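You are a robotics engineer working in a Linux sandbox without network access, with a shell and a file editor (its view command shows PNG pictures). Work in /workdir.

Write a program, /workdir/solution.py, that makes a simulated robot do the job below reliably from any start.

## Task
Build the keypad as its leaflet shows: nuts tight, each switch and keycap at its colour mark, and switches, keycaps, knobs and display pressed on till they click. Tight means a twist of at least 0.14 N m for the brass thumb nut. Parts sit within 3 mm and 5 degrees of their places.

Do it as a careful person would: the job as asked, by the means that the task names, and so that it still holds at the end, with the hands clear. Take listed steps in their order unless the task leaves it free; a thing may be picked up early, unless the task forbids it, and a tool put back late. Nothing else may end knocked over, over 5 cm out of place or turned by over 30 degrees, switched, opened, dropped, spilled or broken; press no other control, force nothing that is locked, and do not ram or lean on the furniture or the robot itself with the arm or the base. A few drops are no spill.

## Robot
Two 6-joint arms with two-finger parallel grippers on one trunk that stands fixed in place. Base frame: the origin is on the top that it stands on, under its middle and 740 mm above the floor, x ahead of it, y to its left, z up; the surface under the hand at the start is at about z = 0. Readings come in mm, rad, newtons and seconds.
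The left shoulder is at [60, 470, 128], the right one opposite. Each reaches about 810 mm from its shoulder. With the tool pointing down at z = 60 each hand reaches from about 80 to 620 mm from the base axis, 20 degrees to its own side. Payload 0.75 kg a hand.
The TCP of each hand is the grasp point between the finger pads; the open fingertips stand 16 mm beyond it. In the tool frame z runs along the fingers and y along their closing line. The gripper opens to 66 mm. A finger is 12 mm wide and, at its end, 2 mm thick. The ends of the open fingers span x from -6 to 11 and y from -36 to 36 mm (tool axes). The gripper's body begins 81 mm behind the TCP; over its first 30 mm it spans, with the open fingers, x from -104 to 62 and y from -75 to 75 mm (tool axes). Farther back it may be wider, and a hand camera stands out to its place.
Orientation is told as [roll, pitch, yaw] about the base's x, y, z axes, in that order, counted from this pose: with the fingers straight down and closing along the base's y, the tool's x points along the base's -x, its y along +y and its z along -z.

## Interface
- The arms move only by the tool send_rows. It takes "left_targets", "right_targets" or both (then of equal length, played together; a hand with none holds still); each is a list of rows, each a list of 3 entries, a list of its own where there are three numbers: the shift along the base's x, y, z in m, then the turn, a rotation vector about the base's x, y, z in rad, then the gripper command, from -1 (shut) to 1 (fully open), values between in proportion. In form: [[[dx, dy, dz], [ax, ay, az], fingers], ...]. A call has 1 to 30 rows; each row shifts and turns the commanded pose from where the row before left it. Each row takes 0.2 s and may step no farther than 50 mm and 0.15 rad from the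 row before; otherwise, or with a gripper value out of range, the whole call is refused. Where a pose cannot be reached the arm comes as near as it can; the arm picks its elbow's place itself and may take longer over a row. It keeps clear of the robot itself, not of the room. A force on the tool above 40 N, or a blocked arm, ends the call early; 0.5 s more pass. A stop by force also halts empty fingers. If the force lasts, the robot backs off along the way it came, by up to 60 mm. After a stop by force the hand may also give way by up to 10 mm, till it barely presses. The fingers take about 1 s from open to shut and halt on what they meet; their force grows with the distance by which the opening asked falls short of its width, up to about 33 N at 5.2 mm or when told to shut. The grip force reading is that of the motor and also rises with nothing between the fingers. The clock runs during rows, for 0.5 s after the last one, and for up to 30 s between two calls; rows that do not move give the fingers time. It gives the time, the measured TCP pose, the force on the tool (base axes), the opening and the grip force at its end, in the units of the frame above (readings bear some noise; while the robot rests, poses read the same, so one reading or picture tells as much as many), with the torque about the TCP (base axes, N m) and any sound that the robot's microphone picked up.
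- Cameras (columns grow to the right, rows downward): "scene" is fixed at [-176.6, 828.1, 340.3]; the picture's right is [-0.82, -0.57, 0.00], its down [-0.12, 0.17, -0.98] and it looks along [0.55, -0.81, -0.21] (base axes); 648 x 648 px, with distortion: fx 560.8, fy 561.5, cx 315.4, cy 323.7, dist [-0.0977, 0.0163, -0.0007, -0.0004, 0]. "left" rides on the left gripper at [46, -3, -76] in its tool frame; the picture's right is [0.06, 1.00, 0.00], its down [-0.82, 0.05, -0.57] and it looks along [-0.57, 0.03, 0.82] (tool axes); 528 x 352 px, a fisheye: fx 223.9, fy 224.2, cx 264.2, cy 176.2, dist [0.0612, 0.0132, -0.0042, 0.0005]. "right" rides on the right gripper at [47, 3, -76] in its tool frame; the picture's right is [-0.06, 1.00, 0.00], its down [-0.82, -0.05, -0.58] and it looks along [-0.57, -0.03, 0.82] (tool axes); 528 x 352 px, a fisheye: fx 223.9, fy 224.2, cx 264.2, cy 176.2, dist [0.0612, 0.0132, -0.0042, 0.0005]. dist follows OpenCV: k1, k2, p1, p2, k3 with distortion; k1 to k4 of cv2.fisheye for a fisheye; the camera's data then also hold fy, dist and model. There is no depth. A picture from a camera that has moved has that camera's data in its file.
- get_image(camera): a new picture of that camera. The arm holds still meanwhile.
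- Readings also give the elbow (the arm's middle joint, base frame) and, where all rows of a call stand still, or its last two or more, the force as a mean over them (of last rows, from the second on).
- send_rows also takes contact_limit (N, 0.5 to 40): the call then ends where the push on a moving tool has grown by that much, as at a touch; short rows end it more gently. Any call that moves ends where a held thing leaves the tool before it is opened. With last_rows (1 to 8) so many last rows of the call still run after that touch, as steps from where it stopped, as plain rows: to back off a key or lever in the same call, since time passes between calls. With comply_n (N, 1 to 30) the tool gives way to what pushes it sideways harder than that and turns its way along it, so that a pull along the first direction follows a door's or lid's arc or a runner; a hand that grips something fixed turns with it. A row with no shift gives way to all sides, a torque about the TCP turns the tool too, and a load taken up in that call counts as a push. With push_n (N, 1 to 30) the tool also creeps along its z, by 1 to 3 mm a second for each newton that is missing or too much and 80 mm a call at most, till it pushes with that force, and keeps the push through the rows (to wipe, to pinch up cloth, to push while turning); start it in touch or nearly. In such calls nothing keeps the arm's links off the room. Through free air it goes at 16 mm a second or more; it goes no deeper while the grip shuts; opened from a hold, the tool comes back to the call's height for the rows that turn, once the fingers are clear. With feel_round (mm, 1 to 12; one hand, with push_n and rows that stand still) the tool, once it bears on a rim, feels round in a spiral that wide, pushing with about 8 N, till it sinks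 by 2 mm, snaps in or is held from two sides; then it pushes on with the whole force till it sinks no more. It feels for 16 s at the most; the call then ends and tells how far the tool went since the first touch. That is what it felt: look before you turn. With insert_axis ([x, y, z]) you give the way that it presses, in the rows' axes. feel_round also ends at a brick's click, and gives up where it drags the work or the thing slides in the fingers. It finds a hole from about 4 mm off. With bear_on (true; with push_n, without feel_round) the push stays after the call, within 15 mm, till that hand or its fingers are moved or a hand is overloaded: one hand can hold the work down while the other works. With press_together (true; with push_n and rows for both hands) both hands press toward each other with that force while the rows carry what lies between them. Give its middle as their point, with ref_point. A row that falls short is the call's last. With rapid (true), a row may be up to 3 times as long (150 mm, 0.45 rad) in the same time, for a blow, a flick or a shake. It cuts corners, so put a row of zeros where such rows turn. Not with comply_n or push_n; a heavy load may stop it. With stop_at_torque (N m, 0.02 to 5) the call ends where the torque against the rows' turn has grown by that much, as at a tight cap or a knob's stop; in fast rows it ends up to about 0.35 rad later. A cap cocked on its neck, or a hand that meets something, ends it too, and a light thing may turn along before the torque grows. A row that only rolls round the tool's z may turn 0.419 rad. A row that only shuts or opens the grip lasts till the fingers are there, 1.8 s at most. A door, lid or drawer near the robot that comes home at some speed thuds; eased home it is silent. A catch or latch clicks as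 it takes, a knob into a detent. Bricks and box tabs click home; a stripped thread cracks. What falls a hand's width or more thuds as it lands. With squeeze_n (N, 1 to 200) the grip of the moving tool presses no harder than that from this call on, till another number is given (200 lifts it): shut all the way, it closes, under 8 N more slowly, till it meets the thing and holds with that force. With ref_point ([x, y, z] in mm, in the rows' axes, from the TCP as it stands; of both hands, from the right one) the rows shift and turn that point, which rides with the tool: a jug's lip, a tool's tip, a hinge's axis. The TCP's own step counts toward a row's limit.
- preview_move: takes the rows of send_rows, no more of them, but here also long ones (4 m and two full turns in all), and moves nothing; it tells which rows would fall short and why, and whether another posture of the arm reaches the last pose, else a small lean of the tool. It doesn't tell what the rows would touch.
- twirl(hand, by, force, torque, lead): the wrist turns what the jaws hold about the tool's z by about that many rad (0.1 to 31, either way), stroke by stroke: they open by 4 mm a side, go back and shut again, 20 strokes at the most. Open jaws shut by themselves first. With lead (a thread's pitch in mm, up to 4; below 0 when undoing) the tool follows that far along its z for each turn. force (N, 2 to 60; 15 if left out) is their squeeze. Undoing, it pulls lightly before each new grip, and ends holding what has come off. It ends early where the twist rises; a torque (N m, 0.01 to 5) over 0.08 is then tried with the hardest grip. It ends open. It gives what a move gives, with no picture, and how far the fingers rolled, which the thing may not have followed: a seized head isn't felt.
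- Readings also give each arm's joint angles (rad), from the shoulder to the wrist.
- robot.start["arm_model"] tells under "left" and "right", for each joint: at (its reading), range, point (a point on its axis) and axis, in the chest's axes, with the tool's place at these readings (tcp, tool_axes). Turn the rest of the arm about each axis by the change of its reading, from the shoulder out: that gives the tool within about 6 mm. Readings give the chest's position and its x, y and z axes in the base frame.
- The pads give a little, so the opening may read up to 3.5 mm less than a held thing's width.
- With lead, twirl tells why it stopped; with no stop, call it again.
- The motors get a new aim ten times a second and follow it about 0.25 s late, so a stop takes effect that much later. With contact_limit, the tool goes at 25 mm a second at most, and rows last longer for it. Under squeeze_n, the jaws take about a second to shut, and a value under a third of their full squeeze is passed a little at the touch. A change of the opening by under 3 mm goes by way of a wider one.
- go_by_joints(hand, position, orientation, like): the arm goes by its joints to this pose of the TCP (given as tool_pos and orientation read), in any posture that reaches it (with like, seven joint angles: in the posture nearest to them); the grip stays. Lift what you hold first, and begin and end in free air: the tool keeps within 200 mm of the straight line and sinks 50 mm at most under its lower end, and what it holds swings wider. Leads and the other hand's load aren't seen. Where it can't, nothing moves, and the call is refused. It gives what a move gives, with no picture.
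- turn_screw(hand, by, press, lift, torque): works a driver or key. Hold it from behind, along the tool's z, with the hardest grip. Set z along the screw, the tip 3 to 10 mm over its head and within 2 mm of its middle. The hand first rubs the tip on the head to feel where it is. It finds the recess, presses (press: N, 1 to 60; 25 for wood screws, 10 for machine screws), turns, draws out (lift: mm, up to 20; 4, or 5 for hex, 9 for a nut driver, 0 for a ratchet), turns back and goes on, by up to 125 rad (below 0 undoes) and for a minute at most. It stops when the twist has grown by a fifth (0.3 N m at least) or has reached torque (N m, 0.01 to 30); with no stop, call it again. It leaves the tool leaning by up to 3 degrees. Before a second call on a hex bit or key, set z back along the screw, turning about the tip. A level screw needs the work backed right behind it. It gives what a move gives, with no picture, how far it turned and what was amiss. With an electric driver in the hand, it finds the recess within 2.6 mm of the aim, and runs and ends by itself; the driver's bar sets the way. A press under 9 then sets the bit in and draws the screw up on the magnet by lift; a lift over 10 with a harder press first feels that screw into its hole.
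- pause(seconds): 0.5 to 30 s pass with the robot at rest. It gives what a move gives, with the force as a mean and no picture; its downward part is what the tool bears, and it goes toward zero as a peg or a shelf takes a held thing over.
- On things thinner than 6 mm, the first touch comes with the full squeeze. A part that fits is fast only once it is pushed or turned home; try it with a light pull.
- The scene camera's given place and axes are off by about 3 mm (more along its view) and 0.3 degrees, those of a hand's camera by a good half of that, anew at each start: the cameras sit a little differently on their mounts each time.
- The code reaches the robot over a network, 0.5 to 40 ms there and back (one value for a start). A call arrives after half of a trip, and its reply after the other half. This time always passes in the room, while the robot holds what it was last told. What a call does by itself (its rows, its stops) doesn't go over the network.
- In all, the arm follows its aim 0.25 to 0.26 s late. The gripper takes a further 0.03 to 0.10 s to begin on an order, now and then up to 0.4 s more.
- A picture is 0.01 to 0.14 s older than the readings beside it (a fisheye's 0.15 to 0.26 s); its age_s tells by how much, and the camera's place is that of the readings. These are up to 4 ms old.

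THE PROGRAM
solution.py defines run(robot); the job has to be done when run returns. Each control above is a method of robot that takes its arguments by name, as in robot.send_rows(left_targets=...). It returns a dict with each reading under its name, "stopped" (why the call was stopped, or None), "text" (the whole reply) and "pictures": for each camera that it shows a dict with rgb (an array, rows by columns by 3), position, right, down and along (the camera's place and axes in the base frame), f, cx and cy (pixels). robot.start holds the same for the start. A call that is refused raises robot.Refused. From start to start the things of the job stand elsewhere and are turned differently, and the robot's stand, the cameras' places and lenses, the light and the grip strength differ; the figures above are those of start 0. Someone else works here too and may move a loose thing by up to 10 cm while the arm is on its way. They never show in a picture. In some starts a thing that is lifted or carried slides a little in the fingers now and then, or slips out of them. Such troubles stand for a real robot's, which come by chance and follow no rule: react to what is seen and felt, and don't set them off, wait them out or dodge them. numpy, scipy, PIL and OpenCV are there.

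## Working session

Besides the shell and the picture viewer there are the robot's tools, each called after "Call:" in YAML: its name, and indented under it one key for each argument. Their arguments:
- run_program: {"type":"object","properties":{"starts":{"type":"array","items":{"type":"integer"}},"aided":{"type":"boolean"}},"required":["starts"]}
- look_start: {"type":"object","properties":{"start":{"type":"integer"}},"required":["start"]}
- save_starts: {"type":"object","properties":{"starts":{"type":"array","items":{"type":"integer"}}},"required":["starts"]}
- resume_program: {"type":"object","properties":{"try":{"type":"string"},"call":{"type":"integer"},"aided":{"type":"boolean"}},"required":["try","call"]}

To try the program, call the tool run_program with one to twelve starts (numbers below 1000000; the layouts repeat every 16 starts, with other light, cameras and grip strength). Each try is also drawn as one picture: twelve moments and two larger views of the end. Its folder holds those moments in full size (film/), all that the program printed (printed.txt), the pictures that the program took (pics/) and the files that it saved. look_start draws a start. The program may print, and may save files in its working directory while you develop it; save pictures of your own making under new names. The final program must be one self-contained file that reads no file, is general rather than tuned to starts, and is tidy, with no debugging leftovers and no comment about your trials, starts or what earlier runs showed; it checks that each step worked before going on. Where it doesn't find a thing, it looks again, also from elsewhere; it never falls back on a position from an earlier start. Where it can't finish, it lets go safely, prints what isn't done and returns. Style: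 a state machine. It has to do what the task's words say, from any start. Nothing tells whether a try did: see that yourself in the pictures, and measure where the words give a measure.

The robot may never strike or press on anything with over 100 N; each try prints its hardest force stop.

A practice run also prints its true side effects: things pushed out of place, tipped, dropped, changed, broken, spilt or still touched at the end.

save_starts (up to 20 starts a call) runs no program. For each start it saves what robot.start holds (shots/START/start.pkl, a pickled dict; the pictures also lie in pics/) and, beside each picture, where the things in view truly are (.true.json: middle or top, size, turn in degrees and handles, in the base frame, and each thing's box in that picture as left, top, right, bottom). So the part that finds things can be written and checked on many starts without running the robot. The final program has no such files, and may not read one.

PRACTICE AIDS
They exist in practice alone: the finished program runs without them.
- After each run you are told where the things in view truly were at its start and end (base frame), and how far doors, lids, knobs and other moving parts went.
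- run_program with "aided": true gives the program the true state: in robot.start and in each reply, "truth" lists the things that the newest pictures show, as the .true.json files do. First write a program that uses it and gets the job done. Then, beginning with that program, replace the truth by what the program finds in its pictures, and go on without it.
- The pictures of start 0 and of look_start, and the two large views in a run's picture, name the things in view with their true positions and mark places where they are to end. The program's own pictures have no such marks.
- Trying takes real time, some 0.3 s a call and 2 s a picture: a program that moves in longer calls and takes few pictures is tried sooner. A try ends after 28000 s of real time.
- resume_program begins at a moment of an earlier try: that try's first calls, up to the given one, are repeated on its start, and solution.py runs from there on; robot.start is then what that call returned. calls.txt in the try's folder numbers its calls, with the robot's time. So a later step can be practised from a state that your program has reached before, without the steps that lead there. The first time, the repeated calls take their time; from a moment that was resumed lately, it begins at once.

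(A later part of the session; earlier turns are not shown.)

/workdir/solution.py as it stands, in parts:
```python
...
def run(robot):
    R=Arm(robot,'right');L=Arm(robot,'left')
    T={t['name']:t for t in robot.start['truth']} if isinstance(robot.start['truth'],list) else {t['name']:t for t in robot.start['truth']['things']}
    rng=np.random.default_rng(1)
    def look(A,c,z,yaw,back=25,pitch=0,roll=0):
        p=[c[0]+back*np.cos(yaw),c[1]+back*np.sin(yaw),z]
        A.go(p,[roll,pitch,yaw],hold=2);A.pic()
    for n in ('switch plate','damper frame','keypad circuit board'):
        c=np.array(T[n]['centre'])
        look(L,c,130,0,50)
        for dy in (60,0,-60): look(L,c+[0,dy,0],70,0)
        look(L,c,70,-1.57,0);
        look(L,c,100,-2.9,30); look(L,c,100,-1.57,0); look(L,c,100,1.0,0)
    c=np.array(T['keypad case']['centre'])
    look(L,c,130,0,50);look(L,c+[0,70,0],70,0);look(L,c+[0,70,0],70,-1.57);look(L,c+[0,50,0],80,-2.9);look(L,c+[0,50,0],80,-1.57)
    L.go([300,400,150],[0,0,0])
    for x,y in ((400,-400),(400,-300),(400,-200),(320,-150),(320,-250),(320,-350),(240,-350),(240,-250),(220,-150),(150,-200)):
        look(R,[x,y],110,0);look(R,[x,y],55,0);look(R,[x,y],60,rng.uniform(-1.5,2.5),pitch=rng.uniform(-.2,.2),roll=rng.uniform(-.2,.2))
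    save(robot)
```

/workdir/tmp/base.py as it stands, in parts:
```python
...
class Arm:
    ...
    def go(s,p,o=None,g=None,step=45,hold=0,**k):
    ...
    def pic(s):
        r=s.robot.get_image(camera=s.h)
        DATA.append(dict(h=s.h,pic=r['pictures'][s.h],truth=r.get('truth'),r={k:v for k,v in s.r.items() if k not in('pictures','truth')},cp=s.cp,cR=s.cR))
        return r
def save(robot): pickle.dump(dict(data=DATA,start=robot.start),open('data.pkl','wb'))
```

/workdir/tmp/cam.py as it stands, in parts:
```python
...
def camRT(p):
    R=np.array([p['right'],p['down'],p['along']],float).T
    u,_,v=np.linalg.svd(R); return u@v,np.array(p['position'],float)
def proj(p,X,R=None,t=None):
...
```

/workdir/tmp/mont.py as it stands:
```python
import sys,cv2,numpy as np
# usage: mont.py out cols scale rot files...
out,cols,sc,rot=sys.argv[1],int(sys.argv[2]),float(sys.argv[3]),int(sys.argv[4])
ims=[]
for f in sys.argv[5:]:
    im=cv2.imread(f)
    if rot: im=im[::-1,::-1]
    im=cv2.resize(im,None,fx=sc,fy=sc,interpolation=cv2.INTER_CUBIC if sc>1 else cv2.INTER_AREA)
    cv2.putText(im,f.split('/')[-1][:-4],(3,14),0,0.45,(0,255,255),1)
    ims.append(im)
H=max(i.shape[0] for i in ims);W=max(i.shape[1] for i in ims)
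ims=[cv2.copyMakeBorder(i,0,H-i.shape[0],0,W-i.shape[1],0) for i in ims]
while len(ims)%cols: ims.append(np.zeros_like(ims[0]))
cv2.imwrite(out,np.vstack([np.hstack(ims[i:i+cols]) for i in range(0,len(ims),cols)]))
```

View /workdir/tmp/a.png

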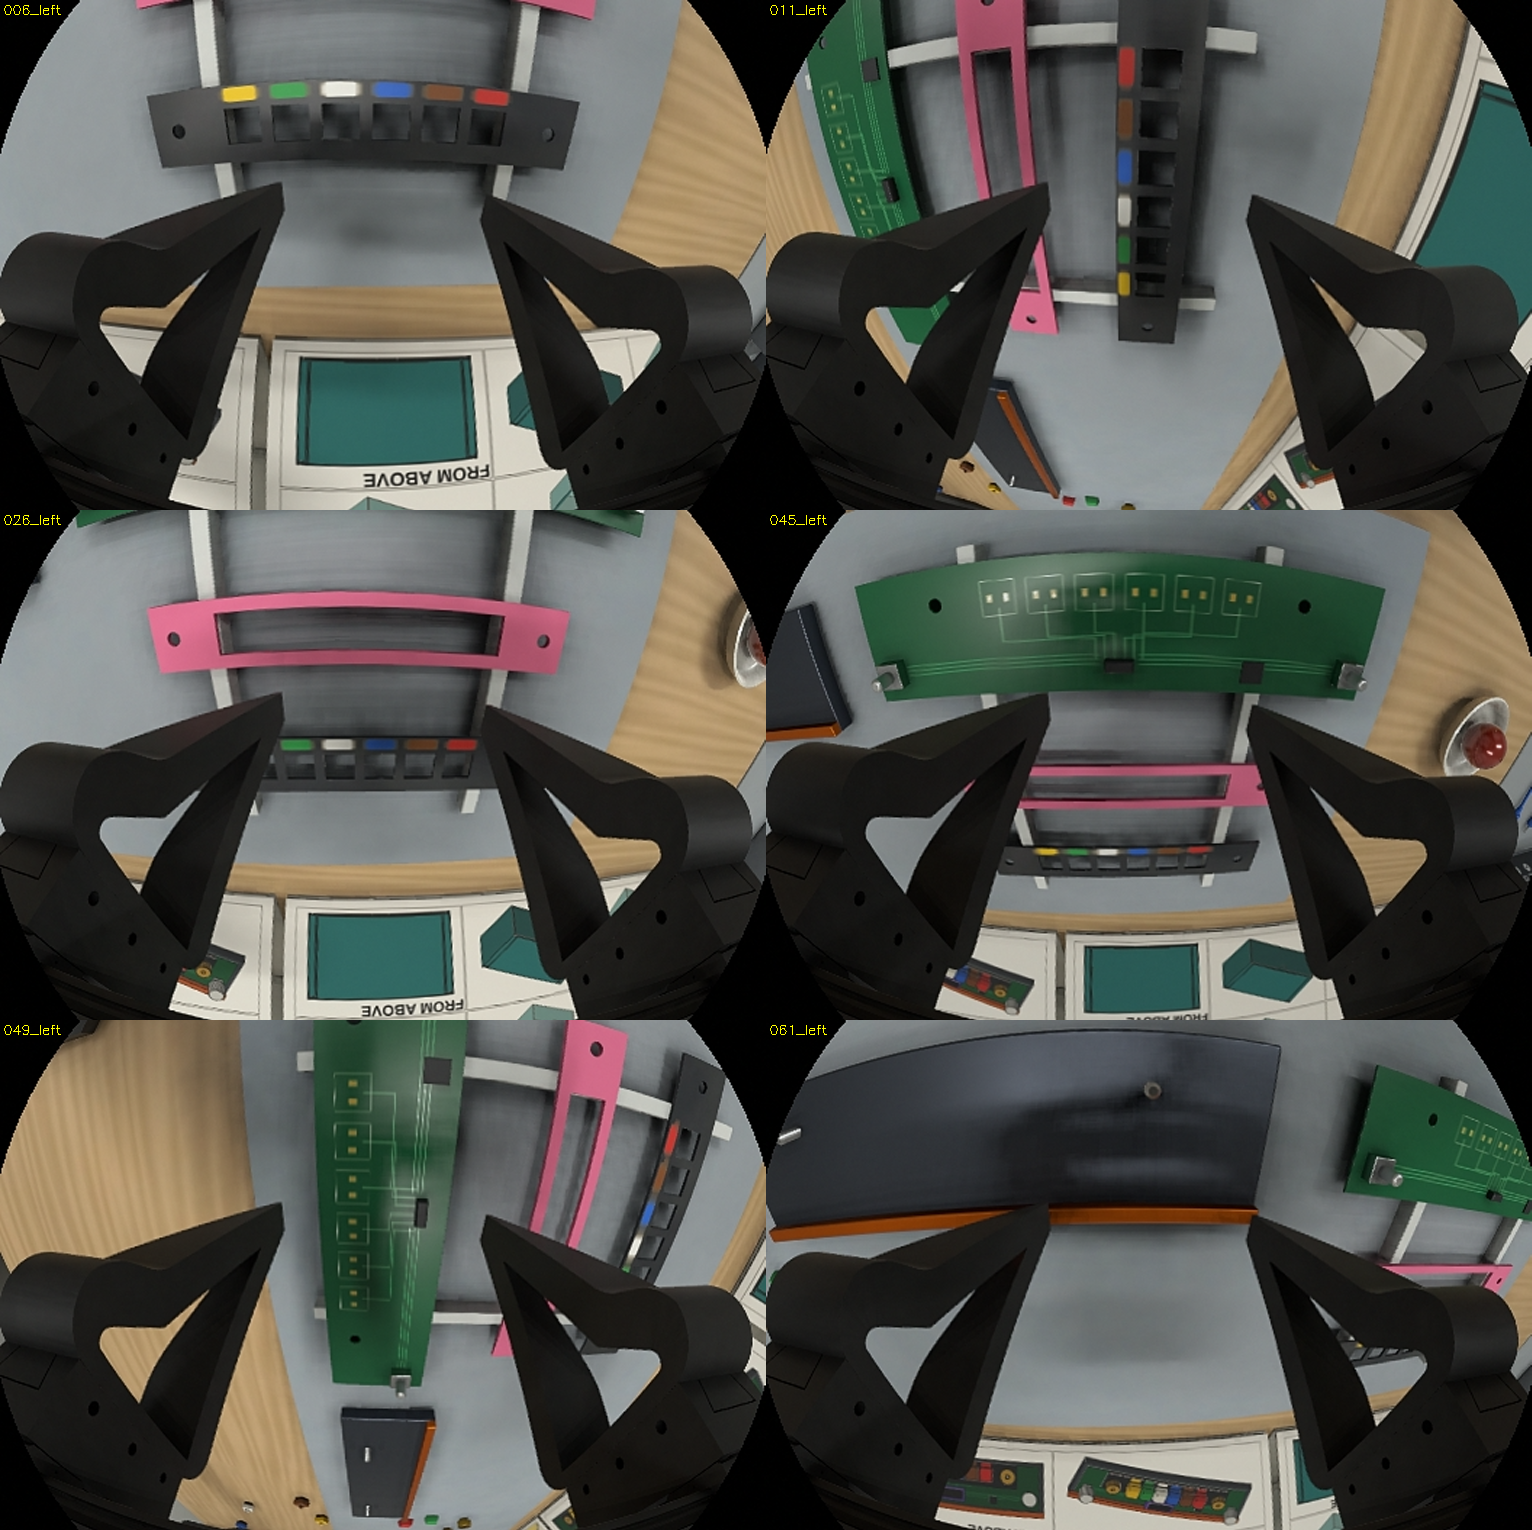

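```bash
cd /workdir; F=($(ls runs/005_start14/pics/*right.png)); python3 tmp/mont.py tmp/a.png 2 1.45 0 ${F[2]} ${F[5]} ${F[8]} ${F[14]} ${F[26]} ${F[29]}
```

```text
(no output)
```

View /workdir/tmp/a.png

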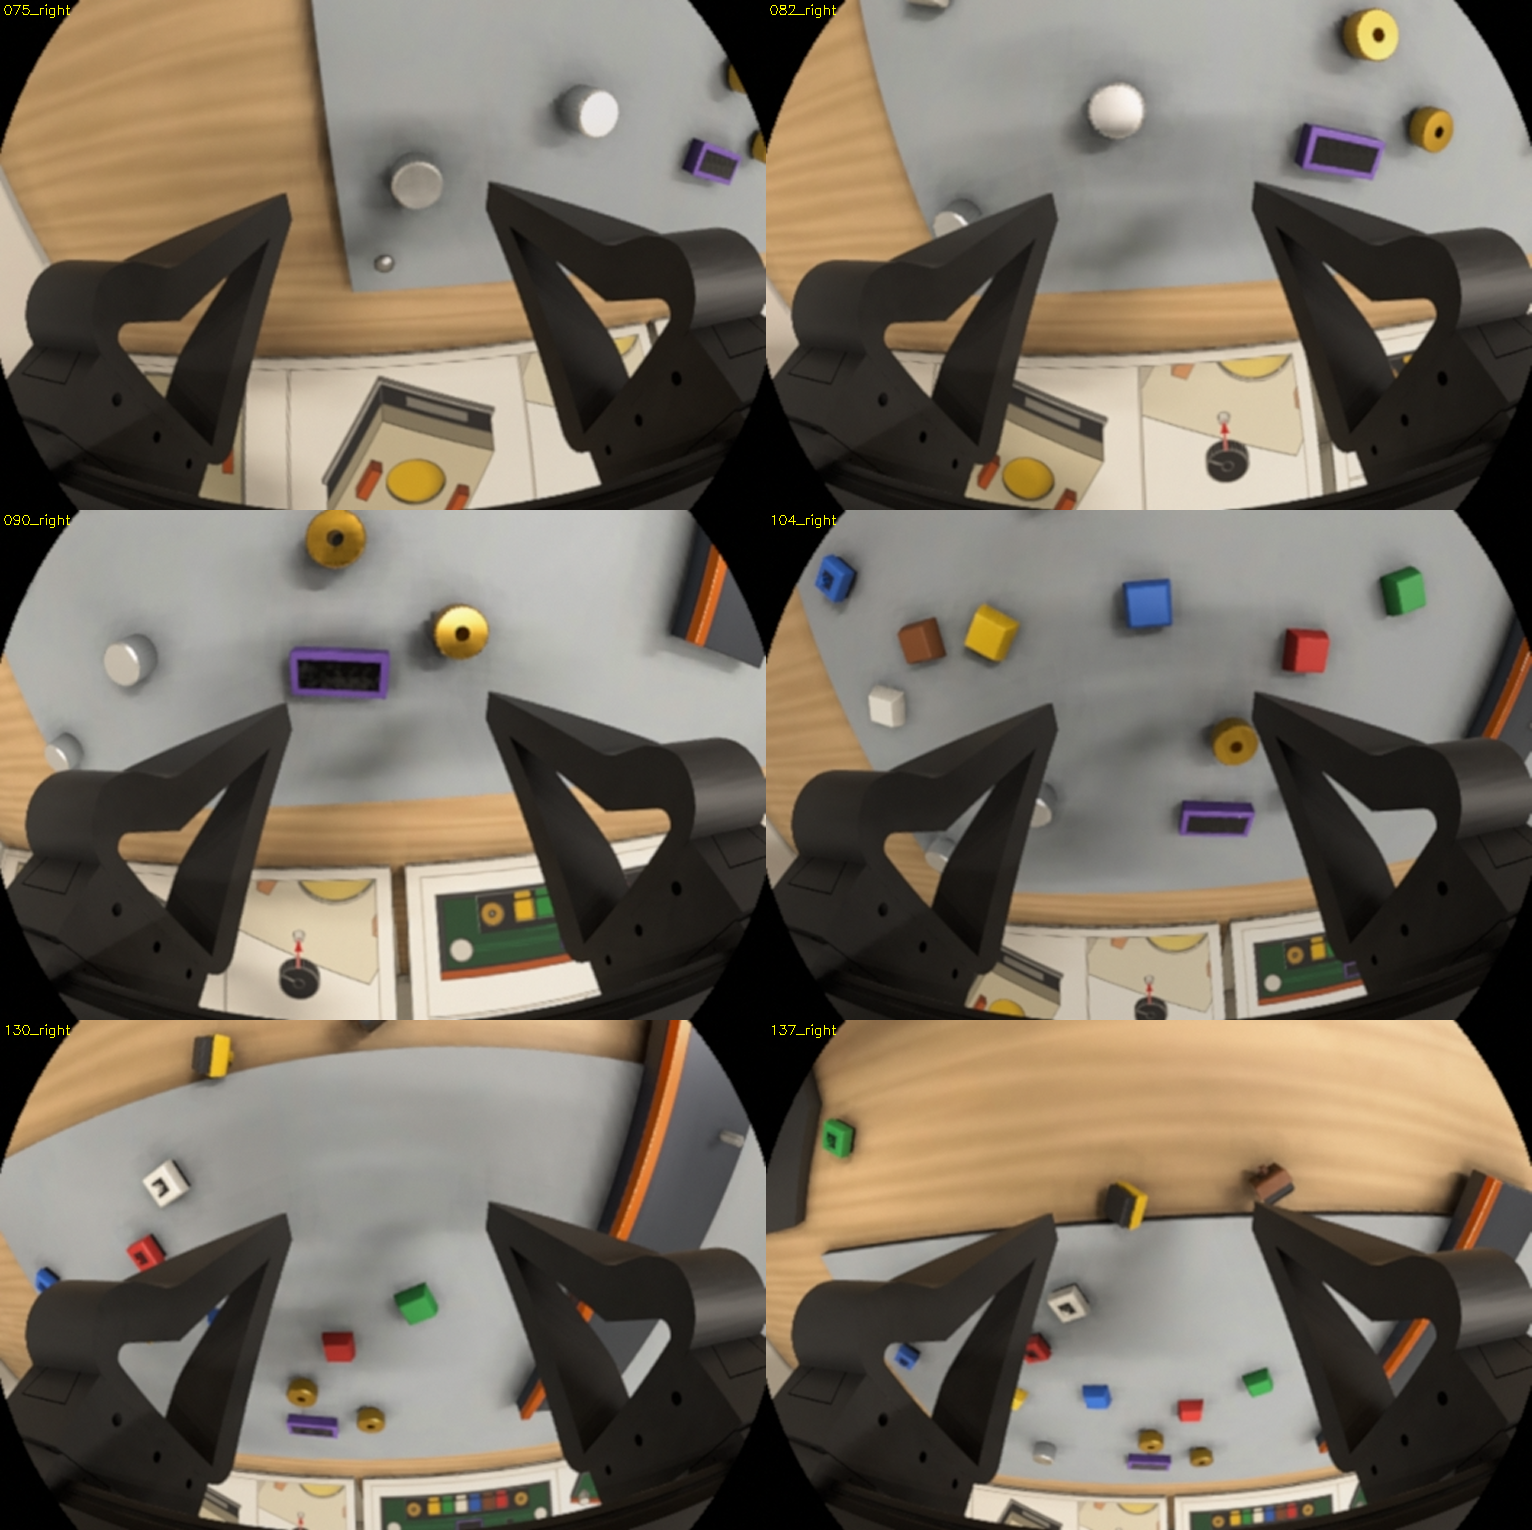

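```bash
cd /workdir; python3 - <<'E'
import pickle
for s in (2,14):
    D=pickle.load(open(f'runs/005_start{s}/data.pkl','rb'))
    T={}
    for d in D['data']:
        tr=d['truth']
        for t in tr: T[(t['name'],tuple(t['centre']))]={k:v for k,v in t.items() if k!='box'}
    for k,t in T.items():
        if s==14 and ('switch' in k[0] and t['tilt']==0 or 'cap' in k[0]): continue
        if s==2 and not ('knob' in k[0] or 'disp' in k[0] or 'mat' in k[0]): continue
        print(list(t.values()))
print(D['data'][0]['r'].keys())
print(D['data'][5]['r']['left_joint angles'],D['data'][5]['r']['left_tool_pos'],D['data'][5]['r']['left_orientation'],{k:v for k,v in D['data'][5]['pic'].items() if k!='rgb'})
E
```

```text
['keypad case', [282.0, -21.0, 19.0], [244.0, 70.0, 24.0], 172.0, 0, [6.0, 32.0]]
['keypad circuit board', [151.0, 175.0, 9.0], [232.0, 56.0, 19.0], -90.0, 0, [0.0, 19.0]]
['damper frame', [329.0, 290.0, 22.0], [172.0, 28.0, 3.0], -90.0, 0, [20.0, 23.0]]
['brass thumb nut', [400.0, -176.0, 15.0], [20.0, 19.0, 13.0], -178.0, 0, [8.0, 21.0]]
['brass thumb nut', [365.0, -217.0, 15.0], [20.0, 19.0, 13.0], -90.0, 0, [8.0, 21.0]]
['brown key switch', [168.0, -155.0, 8.0], [16.0, 16.0, 15.0], 125.0, 96, [-1.0, 16.0]]
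['yellow key switch', [177.0, -215.0, 7.0], [16.0, 16.0, 15.0], 161.0, 132, [-3.0, 18.0]]
dict_keys(['stopped', 'text', 'time', 'left_tool_pos', 'left_orientation', 'left_contact_force', 'left_mean force', 'left_torque', 'left_opening', 'left_finger_force', 'left_joint angles', 'left_elbow', 'right_tool_pos', 'right_orientation', 'right_contact_force', 'right_mean force', 'right_torque', 'right_opening', 'right_finger_force', 'right_joint angles', 'right_elbow', "left joints allow a turn about the tool's z of", 'chest position', 'chest axes'])
[0.539, 0.098, 0.0, 1.899, 0.016, 1.182, -2.36] [362.5, 285.5, 97.2] [-0.016, -0.037, -2.892] {'position': array([409.5, 299.6, 172.3]), 'right': array([ 0.303 , -0.9528, -0.0183]), 'down': array([-0.7561, -0.252 ,  0.604 ]), 'along': array([-0.5801, -0.1691, -0.7968]), 'f': 223.9, 'cx': 264.2, 'cy': 176.2, 'fy': 224.2, 'dist': array([ 0.0612,  0.0132, -0.0042,  0.0005]), 'model': 'fisheye', 'age_s': 0.198}
```

```bash
cd /workdir; python3 - <<'E'
import pickle,numpy as np,sys
sys.path.insert(0,'tmp')
from cam import *
np.set_printoptions(precision=3,suppress=True,linewidth=170)
R0=np.diag([-1.,1.,-1.])
def rpy2R(o): return Rot.from_euler('xyz',o).as_matrix()@R0
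def fkm(m,q):
    R=np.eye(3);t=np.zeros(3)
    for j in range(7):
        if j==2: continue
        Rj=Rot.from_rotvec(np.array(m['axis'][j])*(q[j]-m['at'][j])).as_matrix();p=np.array(m['point'][j])
        t=t+R@(p-Rj@p);R=R@Rj
    return R@np.array(m['tcp'])+t+[0,0,128],R@np.array(m['tool_axes']).T,R,t
for s in (2,14):
    D=pickle.load(open(f'runs/005_start{s}/data.pkl','rb'))
    for h in('left','right'):
        m=D['start']['arm_model'][h]
        E=[];C=[]
        for d in D['data']:
            if d['h']!=h: continue
            q=d['r'][h+'_joint angles'];p,R,_,_=fkm(m,q)
            Rr=rpy2R(d['r'][h+'_orientation']);pr=np.array(d['r'][h+'_tool_pos'])
            Rc,tc=camRT(d['pic'])
            E.append(np.r_[p-pr,Rot.from_matrix(R@Rr.T).as_rotvec()*1000]);C.append(np.r_[Rr.T@(tc-pr),Rot.from_matrix(Rr.T@Rc).as_rotvec()*1000])
        E=np.array(E);C=np.array(C);print(s,h,E.mean(0),E.std(0));print('   cam',C.mean(0),C.std(0))
        # zero pose
        q=np.zeros(7);R=np.eye(3);t=np.zeros(3)
        for j in range(7):
            if j==2: continue
            if s==2: print('    ',j,R@np.array(m['point'][j])+t,R@np.array(m['axis'][j]))
            Rj=Rot.from_rotvec(np.array(m['axis'][j])*(q[j]-m['at'][j])).as_matrix();p=np.array(m['point'][j])
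            t=t+R@(p-Rj@p);R=R@Rj
        if s==2: print('    tcp',R@m['tcp']+t,(R@np.array(m['tool_axes']).T).ravel())
E
```

```text
2 left [-0.067 -0.018  0.048 -0.207  0.317  0.163] [0.302 0.238 0.335 0.915 1.353 1.087]
   cam [  46.59    -2.645  -76.584 -489.408 -461.694 1460.135] [0.294 0.363 0.149 0.99  1.195 0.827]
     0 [ 60. 470. -48.] [ 0.  0. -1.]
     1 [ 60. 470.   0.] [-0.  1.  0.]
     3 [119.521 469.955 300.02 ] [-0.  1.  0.]
     4 [119.494 469.992 500.057] [ 0.  0. -1.]
     5 [119.477 470.01  600.025] [-0.  1.  0.]
     6 [119.478 469.994 704.745] [-0.  0. -1.]
    tcp [119.364 469.999 799.76 ] [ 1.     0.001 -0.001 -0.001  1.    -0.     0.001  0.     1.   ]
2 right [ 0.092  0.002  0.079  0.074 -0.159  0.029] [0.223 0.315 0.256 1.078 0.789 1.035]
   cam [  46.233    2.585  -76.355 -468.094 -497.506 1575.19 ] [0.232 0.182 0.149 0.924 0.784 0.639]
     0 [  60. -470.  -48.] [0. 0. 1.]
     1 [  60. -470.   -0.] [-0.  1.  0.]
     3 [ 119.538 -469.962  300.06 ] [-0.  1. -0.]
     4 [ 119.507 -470.021  500.099] [-0. -0.  1.]
     5 [ 119.541 -470.     600.114] [0. 1. 0.]
     6 [ 119.568 -470.012  704.829] [-0. -0.  1.]
    tcp [ 119.46  -470.043  799.841] [ 1.    -0.001 -0.001  0.001  1.    -0.     0.001  0.     1.   ]
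14 left [ 0.062  0.039 -0.097  0.083  0.059  0.088] [0.238 0.235 0.313 1.107 0.917 1.01 ]
   cam [  46.633   -2.71   -76.582 -490.153 -461.588 1460.57 ] [0.308 0.367 0.172 0.633 0.742 0.501]
14 right [ 0.063  0.153  0.05   0.213 -0.341  0.051] [0.26  0.258 0.273 0.959 1.083 0.787]
   cam [  46.2      2.653  -76.307 -469.014 -498.042 1575.429] [0.194 0.159 0.157 0.723 0.569 0.512]
```

```bash
cd /workdir
cat > tmp/v0.py <<'E'
import numpy as np, cv2, pickle
from cam import *
np.set_printoptions(precision=2,suppress=True,linewidth=170)
def Rz(a): return Rot.from_euler('z',a).as_matrix()
def rect(x0,x1,y0,y1,z,step=3,hole=False,m=2):
    P=[];T=[]
    c=np.array([[x0,y0],[x1,y0],[x1,y1],[x0,y1]],float)
    if hole: c=c[::-1]
    for a,b in zip(c,np.roll(c,-1,0)):
        L=np.linalg.norm(b-a);n=max(2,int(L/step));t=(b-a)/L
        for s in np.linspace(m,L-m,n): P.append([*(a+t*s),z]);T.append([*t,0])
    return np.array(P),np.array(T)
def sample(im,uv):
    return cv2.remap(im,uv[...,0].astype(np.float32),uv[...,1].astype(np.float32),cv2.INTER_LINEAR,borderMode=cv2.BORDER_REPLICATE)
def edges(score,uv,n,r):
    s=np.arange(-r-1,r+1.01,0.5)
    pr=sample(score,uv[:,None]+n[:,None]*s[None,:,None])
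    g=pr[:,:-4]-pr[:,4:]; s=s[2:-2]
    i=np.clip(np.argmax(g*(1-0.3*(s/r)**2),1),1,len(s)-2);k=np.arange(len(uv))
    a,b,c=g[k,i-1],g[k,i],g[k,i+1]
    return s[i]+0.5*np.clip(0.5*(a-c)/np.minimum(a-2*b+c,-1e-6),-1,1),b
def scores(rgb):
    f=rgb.astype(np.float32);r,g,b=f[...,0],f[...,1],f[...,2]
    return dict(pink=np.clip(np.minimum(r-g,(b-g)*3),0,None),green=np.clip(g-np.maximum(r,b),0,None)*2)
def ortho(p,R,t,c,yaw,z,w,h,s):
    X,Y=np.meshgrid(np.arange(-w/2,w/2+1e-6,s),np.arange(h/2,-h/2-1e-6,-s))
    P=np.c_[X.ravel(),Y.ravel(),0*X.ravel()]@Rz(yaw).T+[c[0],c[1],z]
    uv=proj(p,P,R,t).reshape(*X.shape,2).astype(np.float32)
    return cv2.remap(p['rgb'],uv[...,0],uv[...,1],cv2.INTER_CUBIC)
def world(T):
    out=[]
    for n,key,w,h,z in(('damper frame','pink',172,28,23),('keypad circuit board','green',232,56,None)):
        t=T[n];z=z or t['foot_top_z'][0]+1.6
        P,D=rect(-w/2,w/2,-h/2,h/2,0);R=Rz(np.radians(t['yaw']))
        out.append((key,P@R.T+[t['centre'][0],t['centre'][1],z],D@R.T))
    return out
def coarse(p,W,S):
    R,t=camRT(p);best=None
    M={k:cv2.GaussianBlur((v>25).astype(np.float32),(0,0),3) for k,v in S.items()}
    pts=[(k,P+np.cross([0,0,1],D)*4,P-np.cross([0,0,1],D)*5) for k,P,D in W]
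    def f(v):
        R2=Rot.from_rotvec(v[:3]).as_matrix()@R
        return -sum((sample(M[k],proj(p,A[::2],R2,t+v[3:]*200)[None])-sample(M[k],proj(p,B[::2],R2,t+v[3:]*200)[None])).sum() for k,A,B in pts)
    rng=np.random.default_rng(0);m=np.zeros(6);sg=np.array([.05,.05,.05,.03,.03,.02])
    for it in range(12):
        V=m+rng.normal(size=(150,6))*sg;c=np.array([f(v) for v in V]);e=V[np.argsort(c)[:20]];m=e.mean(0);sg=0.5*sg+0.5*e.std(0)
    return Rot.from_rotvec(m[:3]).as_matrix()@R,t+m[3:]*200
def refine(p,W,S,R,t):
    for r in(6,4,3,2,2):
        O=[]
        for k,P,D in W:
            uv=proj(p,P,R,t);d=proj(p,P+D*.1,R,t)-uv;d/=np.linalg.norm(d,axis=1)[:,None];n=np.c_[-d[:,1],d[:,0]]
            o,g=edges(S[k],uv,n,r)
            ok=(g>12)&(uv[:,0]>5)&(uv[:,0]<522)&(uv[:,1]>3)&(uv[:,1]<348)&(sample(p['rgb'].max(2),(uv+n*4)[None])[0]>55)
            O.append((P[ok],(uv+n*o[:,None])[ok],n[ok]))
        P,U,N=[np.vstack(x) for x in zip(*O)]
        if len(P)<30: return None
        s=least_squares(lambda v:((proj(p,P,Rot.from_rotvec(v[:3]).as_matrix()@R,t+v[3:])-U)*N).sum(1),np.zeros(6),loss='cauchy',f_scale=.5,x_scale=[.005]*3+[1]*3)
        R=Rot.from_rotvec(s.x[:3]).as_matrix()@R;t=t+s.x[3:]
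    return R,t,np.median(np.abs(s.fun)),len(P)
if __name__=='__main__':
    for st in(2,14):
        D=pickle.load(open(f'../runs/005_start{st}/data.pkl','rb'));T={t['name']:t for t in D['start']['truth']};W=world(T);out=[]
        for i,d in enumerate(D['data']):
            if d['h']!='left': continue
            p=d['pic'];S=scores(p['rgb']);R0,t0=camRT(p);R,t=coarse(p,W,S);f=refine(p,W,S,R,t)
            if f is None: continue
            R,t=f[:2];out.append((i,R,t,f[2],f[3]))
            print(st,i,d['r']['left_joint angles'],np.degrees(Rot.from_matrix(R@R0.T).as_rotvec()),t-t0,round(f[2],2),f[3])
        pickle.dump(out,open(f'poses{st}.pkl','wb'))
E
cd tmp; time python3 v0.py
```

```text
2 4 [0.492, 0.227, 0.0, 1.836, 0.016, 1.1, -1.084] [3.06 1.52 0.59] [ 2.87 -2.06  1.19] 0.13 119
2 5 [0.538, 0.131, 0.0, 1.859, 0.014, 1.194, -2.36] [2.83 1.   1.37] [5.02 2.73 0.24] 0.13 173
2 6 [0.492, 0.169, 0.0, 1.796, 0.016, 1.194, -1.101] [3.   2.   0.98] [ 4.63 -1.65 -0.47] 0.09 147
2 7 [0.503, 0.171, 0.0, 1.792, -0.021, 1.199, 1.513] [3.23 1.05 1.08] [ 4.   -1.8  -2.17] 0.11 134
2 8 [0.517, 0.113, 0.0, 1.787, -0.009, 1.265, 0.529] [3.53 0.21 1.11] [ 0.7  -2.92  2.05] 0.11 132
2 9 [0.4, 0.038, 0.0, 2.086, -0.007, 1.026, 0.403] [2.76 2.19 0.53] [ 4.28 -1.14  2.74] 0.1 129
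2 10 [0.553, 0.108, 0.0, 1.991, -0.009, 1.049, 0.555] [2.85 1.33 0.63] [ 3.5  -0.91  2.74] 0.13 142
2 11 [0.682, 0.204, 0.0, 1.859, -0.01, 1.087, 0.684] [2.81 1.38 0.72] [ 4.51 -0.53  2.62] 0.16 135
2 12 [0.593, 0.059, 0.0, 2.058, 0.012, 1.037, -0.984] [2.78 0.91 0.6 ] [4.06 1.86 4.13] 0.18 168
2 13 [0.648, -0.035, 0.0, 2.061, 0.017, 1.154, -2.248] [3.08 0.59 0.8 ] [6.66 1.57 2.17] 0.14 200
2 14 [0.588, -0.003, 0.0, 2.014, 0.016, 1.143, -0.998] [2.89 0.76 0.85] [4.01 2.38 4.46] 0.13 199
2 15 [0.597, 0.0, 0.0, 2.009, -0.017, 1.147, 1.602] [3.21 0.44 0.92] [ 3.6  -2.45 -0.09] 0.16 178
2 16 [0.656, -0.105, 0.0, 2.026, -0.014, 1.223, 0.668] [2.97 0.24 1.08] [2.59 0.38 2.54] 0.26 208
2 17 [0.546, -0.195, 0.0, 2.342, -0.012, 0.997, 0.55] [2.9  0.54 0.56] [ 2.11 -0.45  3.11] 0.12 237
2 18 [0.714, -0.101, 0.0, 2.232, -0.014, 1.012, 0.719] [2.82 0.11 0.61] [2.28 0.13 2.65] 0.17 255
2 19 [0.848, 0.031, 0.0, 2.082, -0.016, 1.031, 0.857] [ 2.6  -0.12  0.64] [2.56 0.63 2.83] 0.19 249
2 20 [0.766, -0.133, 0.0, 2.276, 0.016, 1.009, -0.815] [2.86 0.51 0.62] [4.68 2.28 5.27] 0.19 207
2 21 [0.852, -0.225, 0.0, 2.26, 0.016, 1.141, -2.042] [2.76 0.09 0.8 ] [7.6  3.41 3.33] 0.11 182
2 22 [0.768, -0.201, 0.0, 2.229, 0.012, 1.122, -0.82] [2.95 0.45 0.83] [5.5  2.65 5.48] 0.18 235
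2 23 [0.777, -0.194, 0.0, 2.22, -0.017, 1.133, 1.782] [ 2.99 -0.05  0.82] [ 4.64 -0.78  0.69] 0.14 219
2 24 [1.061, 0.7, 0.0, 0.846, -0.019, 1.616, 1.068] [ 2.67 -0.61  2.04] [ 2.87 -1.35  2.77] 0.15 228
2 25 [1.045, 0.466, 0.0, 1.477, -0.019, 1.229, 1.051] [ 2.92 -2.48  1.15] [-1.01 -8.24  1.03] 0.11 140
2 27 [1.138, 0.463, 0.0, 1.445, 0.017, 1.274, -1.759] [ 2.78 -1.88  1.25] [3.95 2.05 5.88] 0.09 69
14 3 [0.599, 0.326, 0.0, 1.677, -0.012, 1.143, 0.599] [-36.1   43.3   24.36] [303.21 112.56  92.89] 0.15 69
14 4 [0.496, 0.197, 0.0, 1.88, 0.016, 1.089, -1.086] [ 2.93 -0.84 -0.94] [ 2.2  -3.71  1.62] 0.17 130
14 5 [0.539, 0.098, 0.0, 1.899, 0.016, 1.182, -2.36] [ 2.65  0.8  -0.27] [ 3.58 -1.12 -4.35] 0.31 272
14 6 [0.494, 0.133, 0.0, 1.845, 0.016, 1.176, -1.091] [ 2.84  0.85 -0.69] [ 5.59 -2.78 -2.99] 0.11 187
14 7 [0.504, 0.138, 0.0, 1.836, -0.017, 1.189, 1.508] [  3.49 -19.07  -0.01] [-50.68  -1.47   1.99] 0.11 80
14 8 [0.517, 0.08, 0.0, 1.829, -0.012, 1.257, 0.529] [ 3.19 -0.83 -0.41] [ 0.25 -0.91 -0.92] 0.16 132
14 9 [0.4, 0.005, 0.0, 2.121, -0.012, 1.025, 0.405] [ 2.64  2.25 -0.98] [6.96 0.63 0.08] 0.16 131
14 10 [0.553, 0.07, 0.0, 2.033, -0.012, 1.044, 0.559] [ 2.61  1.95 -0.94] [7.24 1.07 0.12] 0.16 130
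14 11 [0.689, 0.175, 0.0, 1.892, -0.014, 1.084, 0.695] [ 3.19  1.01 -0.74] [ 5.91 -1.04 -1.71] 0.16 130
14 12 [0.588, 0.03, 0.0, 2.093, 0.014, 1.031, -0.988] [ 2.4  -0.02 -0.85] [ 5.66 -0.67  1.3 ] 0.28 187
14 13 [0.649, -0.066, 0.0, 2.096, 0.017, 1.147, -2.255] [ 3.04  0.41 -0.65] [ 5.74 -3.61 -1.44] 0.21 263
14 14 [0.586, -0.035, 0.0, 2.051, 0.019, 1.136, -1.005] [ 2.36  0.09 -0.57] [6.03 0.73 1.  ] 0.25 190
14 15 [0.602, -0.026, 0.0, 2.04, -0.021, 1.148, 1.607] [ 2.89  0.05 -0.63] [ 2.29  2.57 -4.66] 0.09 108
14 16 [1.133, -0.058, 0.0, 1.97, -0.017, 1.243, 1.145] [ 3.08 -1.19  0.17] [ 6.07 -2.4  -0.8 ] 0.21 184
14 17 [1.134, -0.162, 0.0, 2.3, -0.019, 1.018, 1.143] [ 2.66 -0.95 -0.46] [ 4.76 -0.42  1.47] 0.26 295
14 18 [1.204, -0.002, 0.0, 2.124, -0.019, 1.033, 1.213] [ 2.25 -1.31 -0.42] [4.32 0.08 0.09] 0.24 272
14 19 [1.264, 0.164, 0.0, 1.909, -0.021, 1.086, 1.272] [ 2.47 -1.29 -0.29] [ 4.52  0.06 -0.43] 0.23 270
14 20 [1.269, -0.019, 0.0, 2.147, 0.007, 1.019, -0.305] [ 2.65 -1.18 -0.49] [ 7.22 -3.68  3.22] 0.3 181
14 21 [1.356, -0.063, 0.0, 2.098, 0.021, 1.134, -1.548] [ 1.8   0.39 -0.28] [11.96 -2.34  1.52] 0.11 182
14 22 [1.274, -0.07, 0.0, 2.096, 0.007, 1.126, -0.316] [ 3.25 -0.57 -0.34] [10.02 -5.46  4.98] 0.3 203
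14 23 [1.285, -0.061, 0.0, 2.08, -0.014, 1.148, 2.281] [ 3.2  -0.36 -0.06] [ 6.74 -7.56  0.89] 0.15 222
14 24 [1.077, 0.862, 0.0, 0.546, -0.017, 1.754, 1.075] [ 3.37 -2.37  1.01] [  0.71   9.47 -15.33] 0.12 123
14 25 [1.054, 0.545, 0.0, 1.342, -0.019, 1.288, 1.059] [-1.35 -2.14 -3.05] [-5.45 15.53  4.47] 0.22 86
14 26 [1.105, 0.546, 0.0, 1.312, 0.007, 1.288, -0.459] [ 1.92 -6.68  0.87] [-0.33  3.31 23.15] 0.07 52
14 27 [1.143, 0.545, 0.0, 1.312, 0.017, 1.319, -1.752] [ 2.08 -1.84  0.28] [ 5.21 -2.27  2.92] 0.1 95
14 28 [1.131, 0.606, 0.0, 1.178, 0.009, 1.365, -0.45] [2.39 1.8  0.38] [  6.78   0.33 -15.35] 0.07 43
real	1m2.615s
user	1m2.511s
sys	0m0.217s
```

```bash
cd /workdir/tmp; cat > o1.py <<'E'
from v0 import *
D=pickle.load(open('../runs/005_start2/data.pkl','rb'));T={t['name']:t for t in D['start']['truth']}
PS={i:(R,t) for i,R,t,_,_ in pickle.load(open('poses2.pkl','rb'))}
def o(i,n,z,w,h,s=0.17):
    t=T[n];im=ortho(D['data'][i]['pic'],*PS[i],t['centre'],np.radians(t['yaw']),z,w,h,s)[:,:,::-1].copy()
    im=(255*(im/255.)**0.7).astype(np.uint8)
    for x in range(-120,121,10):
        u=int((x+w/2)/s);cv2.line(im,(u,0),(u,8),(0,0,255),1);cv2.putText(im,str(x),(u-10,20),0,.35,(0,0,255),1)
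    for y in range(-30,31,10):
        v=int((h/2-y)/s);cv2.line(im,(0,v),(8,v),(0,0,255),1);cv2.putText(im,str(y),(10,v+4),0,.35,(0,0,255),1)
    return im
cv2.imwrite('a.png',np.vstack([o(18,'keypad circuit board',21.6,250,70),o(10,'damper frame',23,250,40),o(8,'switch plate',22,250,44)]))
E
python3 o1.py
```

```text
(no output)
```

View /workdir/tmp/a.png

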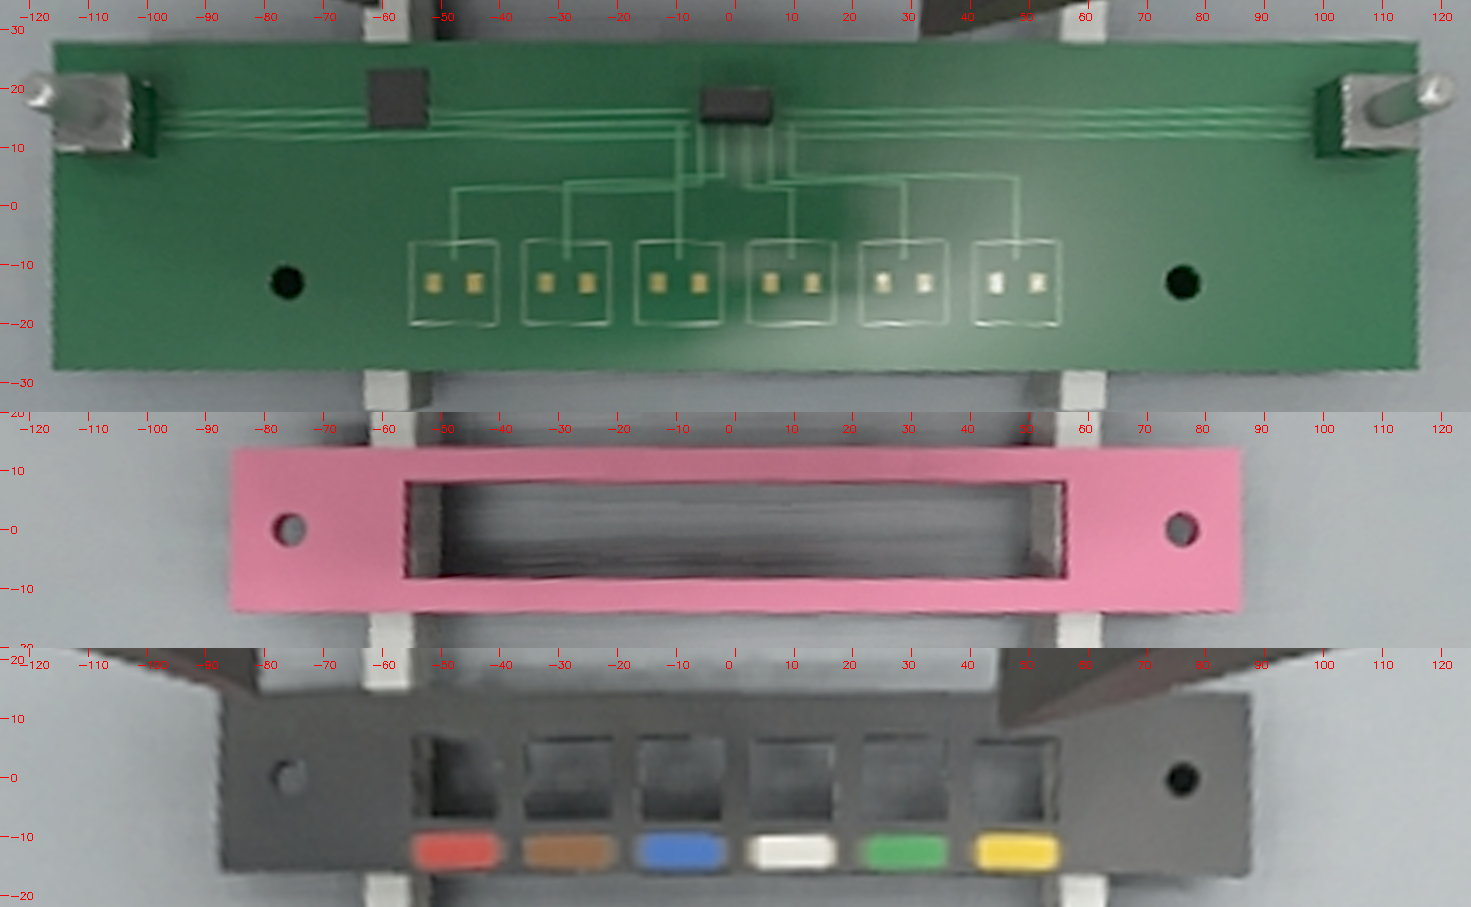

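```bash
cd /workdir
cat tmp/base.py > solution.py; cat >> solution.py <<'E'
def run(robot):
    R=Arm(robot,'right');L=Arm(robot,'left')
    T={t['name']:t for t in robot.start['truth']}
    rng=np.random.default_rng(1)
    c=np.array(T['damper frame']['centre'],float)+[-35,0,0]
    # same pose from different sides
    P=[c[0]+45,c[1],120]
    for d,o in (([0,0,30],[0,0,0]),([0,0,-30],[0,0,0]),([30,0,0],[0,0,0]),([-30,0,0],[0,0,0]),([0,30,0],[0,0,0]),([0,-30,0],[0,0,0]),
                ([0,0,0],[.15,0,0]),([0,0,0],[-.15,0,0]),([0,0,0],[0,.15,0]),([0,0,0],[0,-.15,0]),([0,0,0],[0,0,.15]),([0,0,0],[0,0,-.15])):
        L.go(np.add(P,d),o);L.go(P,[0,0,0],hold=1);L.pic()
    yaw=0
    for i in range(60):
        yaw=np.clip(yaw+rng.uniform(-1.2,1.2),-3.0,1.6)
        if i%10==9: yaw=rng.uniform(-2,1)
        o=[rng.uniform(-.45,.45),rng.uniform(-.45,.45),yaw] if i%2 else [0,0,yaw]
        Rt=rpy2R(o);dist=rng.uniform(170,300)
        v=Rt@np.array([-np.sin(a:=rng.uniform(0.1,.45)),0,np.cos(a)])
        cam=c+[rng.uniform(-30,30),rng.uniform(-60,40),0]-v*dist
        p=cam-Rt@np.array([46,0,-76]);p[2]=max(p[2],90)
        # walk yaw without wrapping
        y0=Rot.from_matrix(L.cR@R0).as_euler('xyz')[2]
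        if abs(y0-yaw)>2.5: L.go((L.cp+p)/2,[0,0,(y0+yaw)/2])
        L.go(p,o,hold=1);L.pic()
    save(robot)
E
```

```text
(no output)
```

Call:
run_program:
  starts: [2,18]
  aided: true

```text
start 2: the program ran to its end; ended at 139 s after 156 calls; force stops 0; side effects: none; picture: runs/006_start2/film.png
truly, at the start (base frame, mm): keypad case middle [275.0, 1.0, 20.0], turned -88.0 degrees; keypad circuit board middle [256.0, 281.0, 29.0], turned -88.0 degrees; damper frame middle [337.0, 284.0, 22.0], turned -88.0 degrees; switch plate middle [401.0, 286.0, 21.0], turned -88.0 degrees; brass thumb nut middle [405.0, -168.0, 15.0], turned 97.0 degrees; brass thumb nut middle [391.0, -222.0, 15.0], turned -88.0 degrees; red key switch middle [229.0, -314.0, 15.0], turned 103.0 degrees; brown key switch middle [176.0, -125.0, 7.0], turned 34.0 degrees; blue key switch middle [41.0, -315.0, 7.0], turned -144.0 degrees; white key switch middle [87.0, -187.0, 7.0], turned -8.0 degrees; green key switch middle [284.0, -352.0, 15.0], turned -88.0 degrees; yellow key switch middle [198.0, -198.0, 7.0], turned 116.0 degrees; red keycap middle [320.0, -170.0, 13.0], turned -101.0 degrees; brown keycap middle [338.0, -354.0, 13.0], turned -88.0 degrees; blue keycap middle [301.0, -269.0, 13.0], turned -39.0 degrees; white keycap middle [215.0, -483.0, 5.0], turned -72.0 degrees
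truly, at the end (base frame, mm): keypad case middle [275.0, 1.0, 20.0], turned -88.0 degrees; keypad circuit board middle [256.0, 281.0, 29.0], turned -88.0 degrees; damper frame middle [337.0, 284.0, 22.0], turned -88.0 degrees; switch plate middle [401.0, 286.0, 21.0], turned -88.0 degrees; brass thumb nut middle [405.0, -168.0, 15.0], turned 97.0 degrees; brass thumb nut middle [391.0, -222.0, 15.0], turned -88.0 degrees; red key switch middle [229.0, -314.0, 15.0], turned 103.0 degrees; brown key switch middle [176.0, -125.0, 7.0], turned 34.0 degrees; blue key switch middle [41.0, -315.0, 7.0], turned -144.0 degrees; white key switch middle [87.0, -187.0, 7.0], turned -8.0 degrees; green key switch middle [284.0, -352.0, 15.0], turned -88.0 degrees; yellow key switch middle [198.0, -198.0, 7.0], turned 116.0 degrees; red keycap middle [320.0, -170.0, 13.0], turned -101.0 degrees; brown keycap middle [338.0, -354.0, 13.0], turned -88.0 degrees; blue keycap middle [301.0, -269.0, 13.0], turned -39.0 degrees; white keycap middle [215.0, -483.0, 5.0], turned -72.0 degrees

start 18: the program ran to its end; ended at 142 s after 156 calls; force stops 0; side effects: none; picture: runs/006_start18/film.png
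truly, at the start (base frame, mm): keypad case middle [275.0, 1.0, 20.0], turned -88.0 degrees; keypad circuit board middle [256.0, 281.0, 29.0], turned -88.0 degrees; damper frame middle [337.0, 284.0, 22.0], turned -88.0 degrees; switch plate middle [401.0, 286.0, 21.0], turned -88.0 degrees; brass thumb nut middle [405.0, -168.0, 15.0], turned 97.0 degrees; brass thumb nut middle [391.0, -222.0, 15.0], turned -88.0 degrees; red key switch middle [229.0, -314.0, 15.0], turned 103.0 degrees; brown key switch middle [176.0, -125.0, 7.0], turned 34.0 degrees; blue key switch middle [41.0, -315.0, 7.0], turned -144.0 degrees; white key switch middle [87.0, -187.0, 7.0], turned -8.0 degrees; green key switch middle [284.0, -352.0, 15.0], turned -88.0 degrees; yellow key switch middle [198.0, -198.0, 7.0], turned 116.0 degrees; red keycap middle [320.0, -170.0, 13.0], turned -101.0 degrees; brown keycap middle [338.0, -354.0, 13.0], turned -88.0 degrees; blue keycap middle [301.0, -269.0, 13.0], turned -39.0 degrees; white keycap middle [215.0, -483.0, 5.0], turned -72.0 degrees
truly, at the end (base frame, mm): keypad case middle [275.0, 1.0, 20.0], turned -88.0 degrees; keypad circuit board middle [256.0, 281.0, 29.0], turned -88.0 degrees; damper frame middle [337.0, 284.0, 22.0], turned -88.0 degrees; switch plate middle [401.0, 286.0, 21.0], turned -88.0 degrees; brass thumb nut middle [405.0, -168.0, 15.0], turned 97.0 degrees; brass thumb nut middle [391.0, -222.0, 15.0], turned -88.0 degrees; red key switch middle [229.0, -314.0, 15.0], turned 103.0 degrees; brown key switch middle [176.0, -125.0, 7.0], turned 34.0 degrees; blue key switch middle [41.0, -315.0, 7.0], turned -144.0 degrees; white key switch middle [87.0, -187.0, 7.0], turned -8.0 degrees; green key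 switch middle [284.0, -352.0, 15.0], turned -88.0 degrees; yellow key switch middle [198.0, -198.0, 7.0], turned 116.0 degrees; red keycap middle [320.0, -170.0, 13.0], turned -101.0 degrees; brown keycap middle [338.0, -354.0, 13.0], turned -88.0 degrees; blue keycap middle [301.0, -269.0, 13.0], turned -39.0 degrees; white keycap middle [215.0, -483.0, 5.0], turned -72.0 degrees
```

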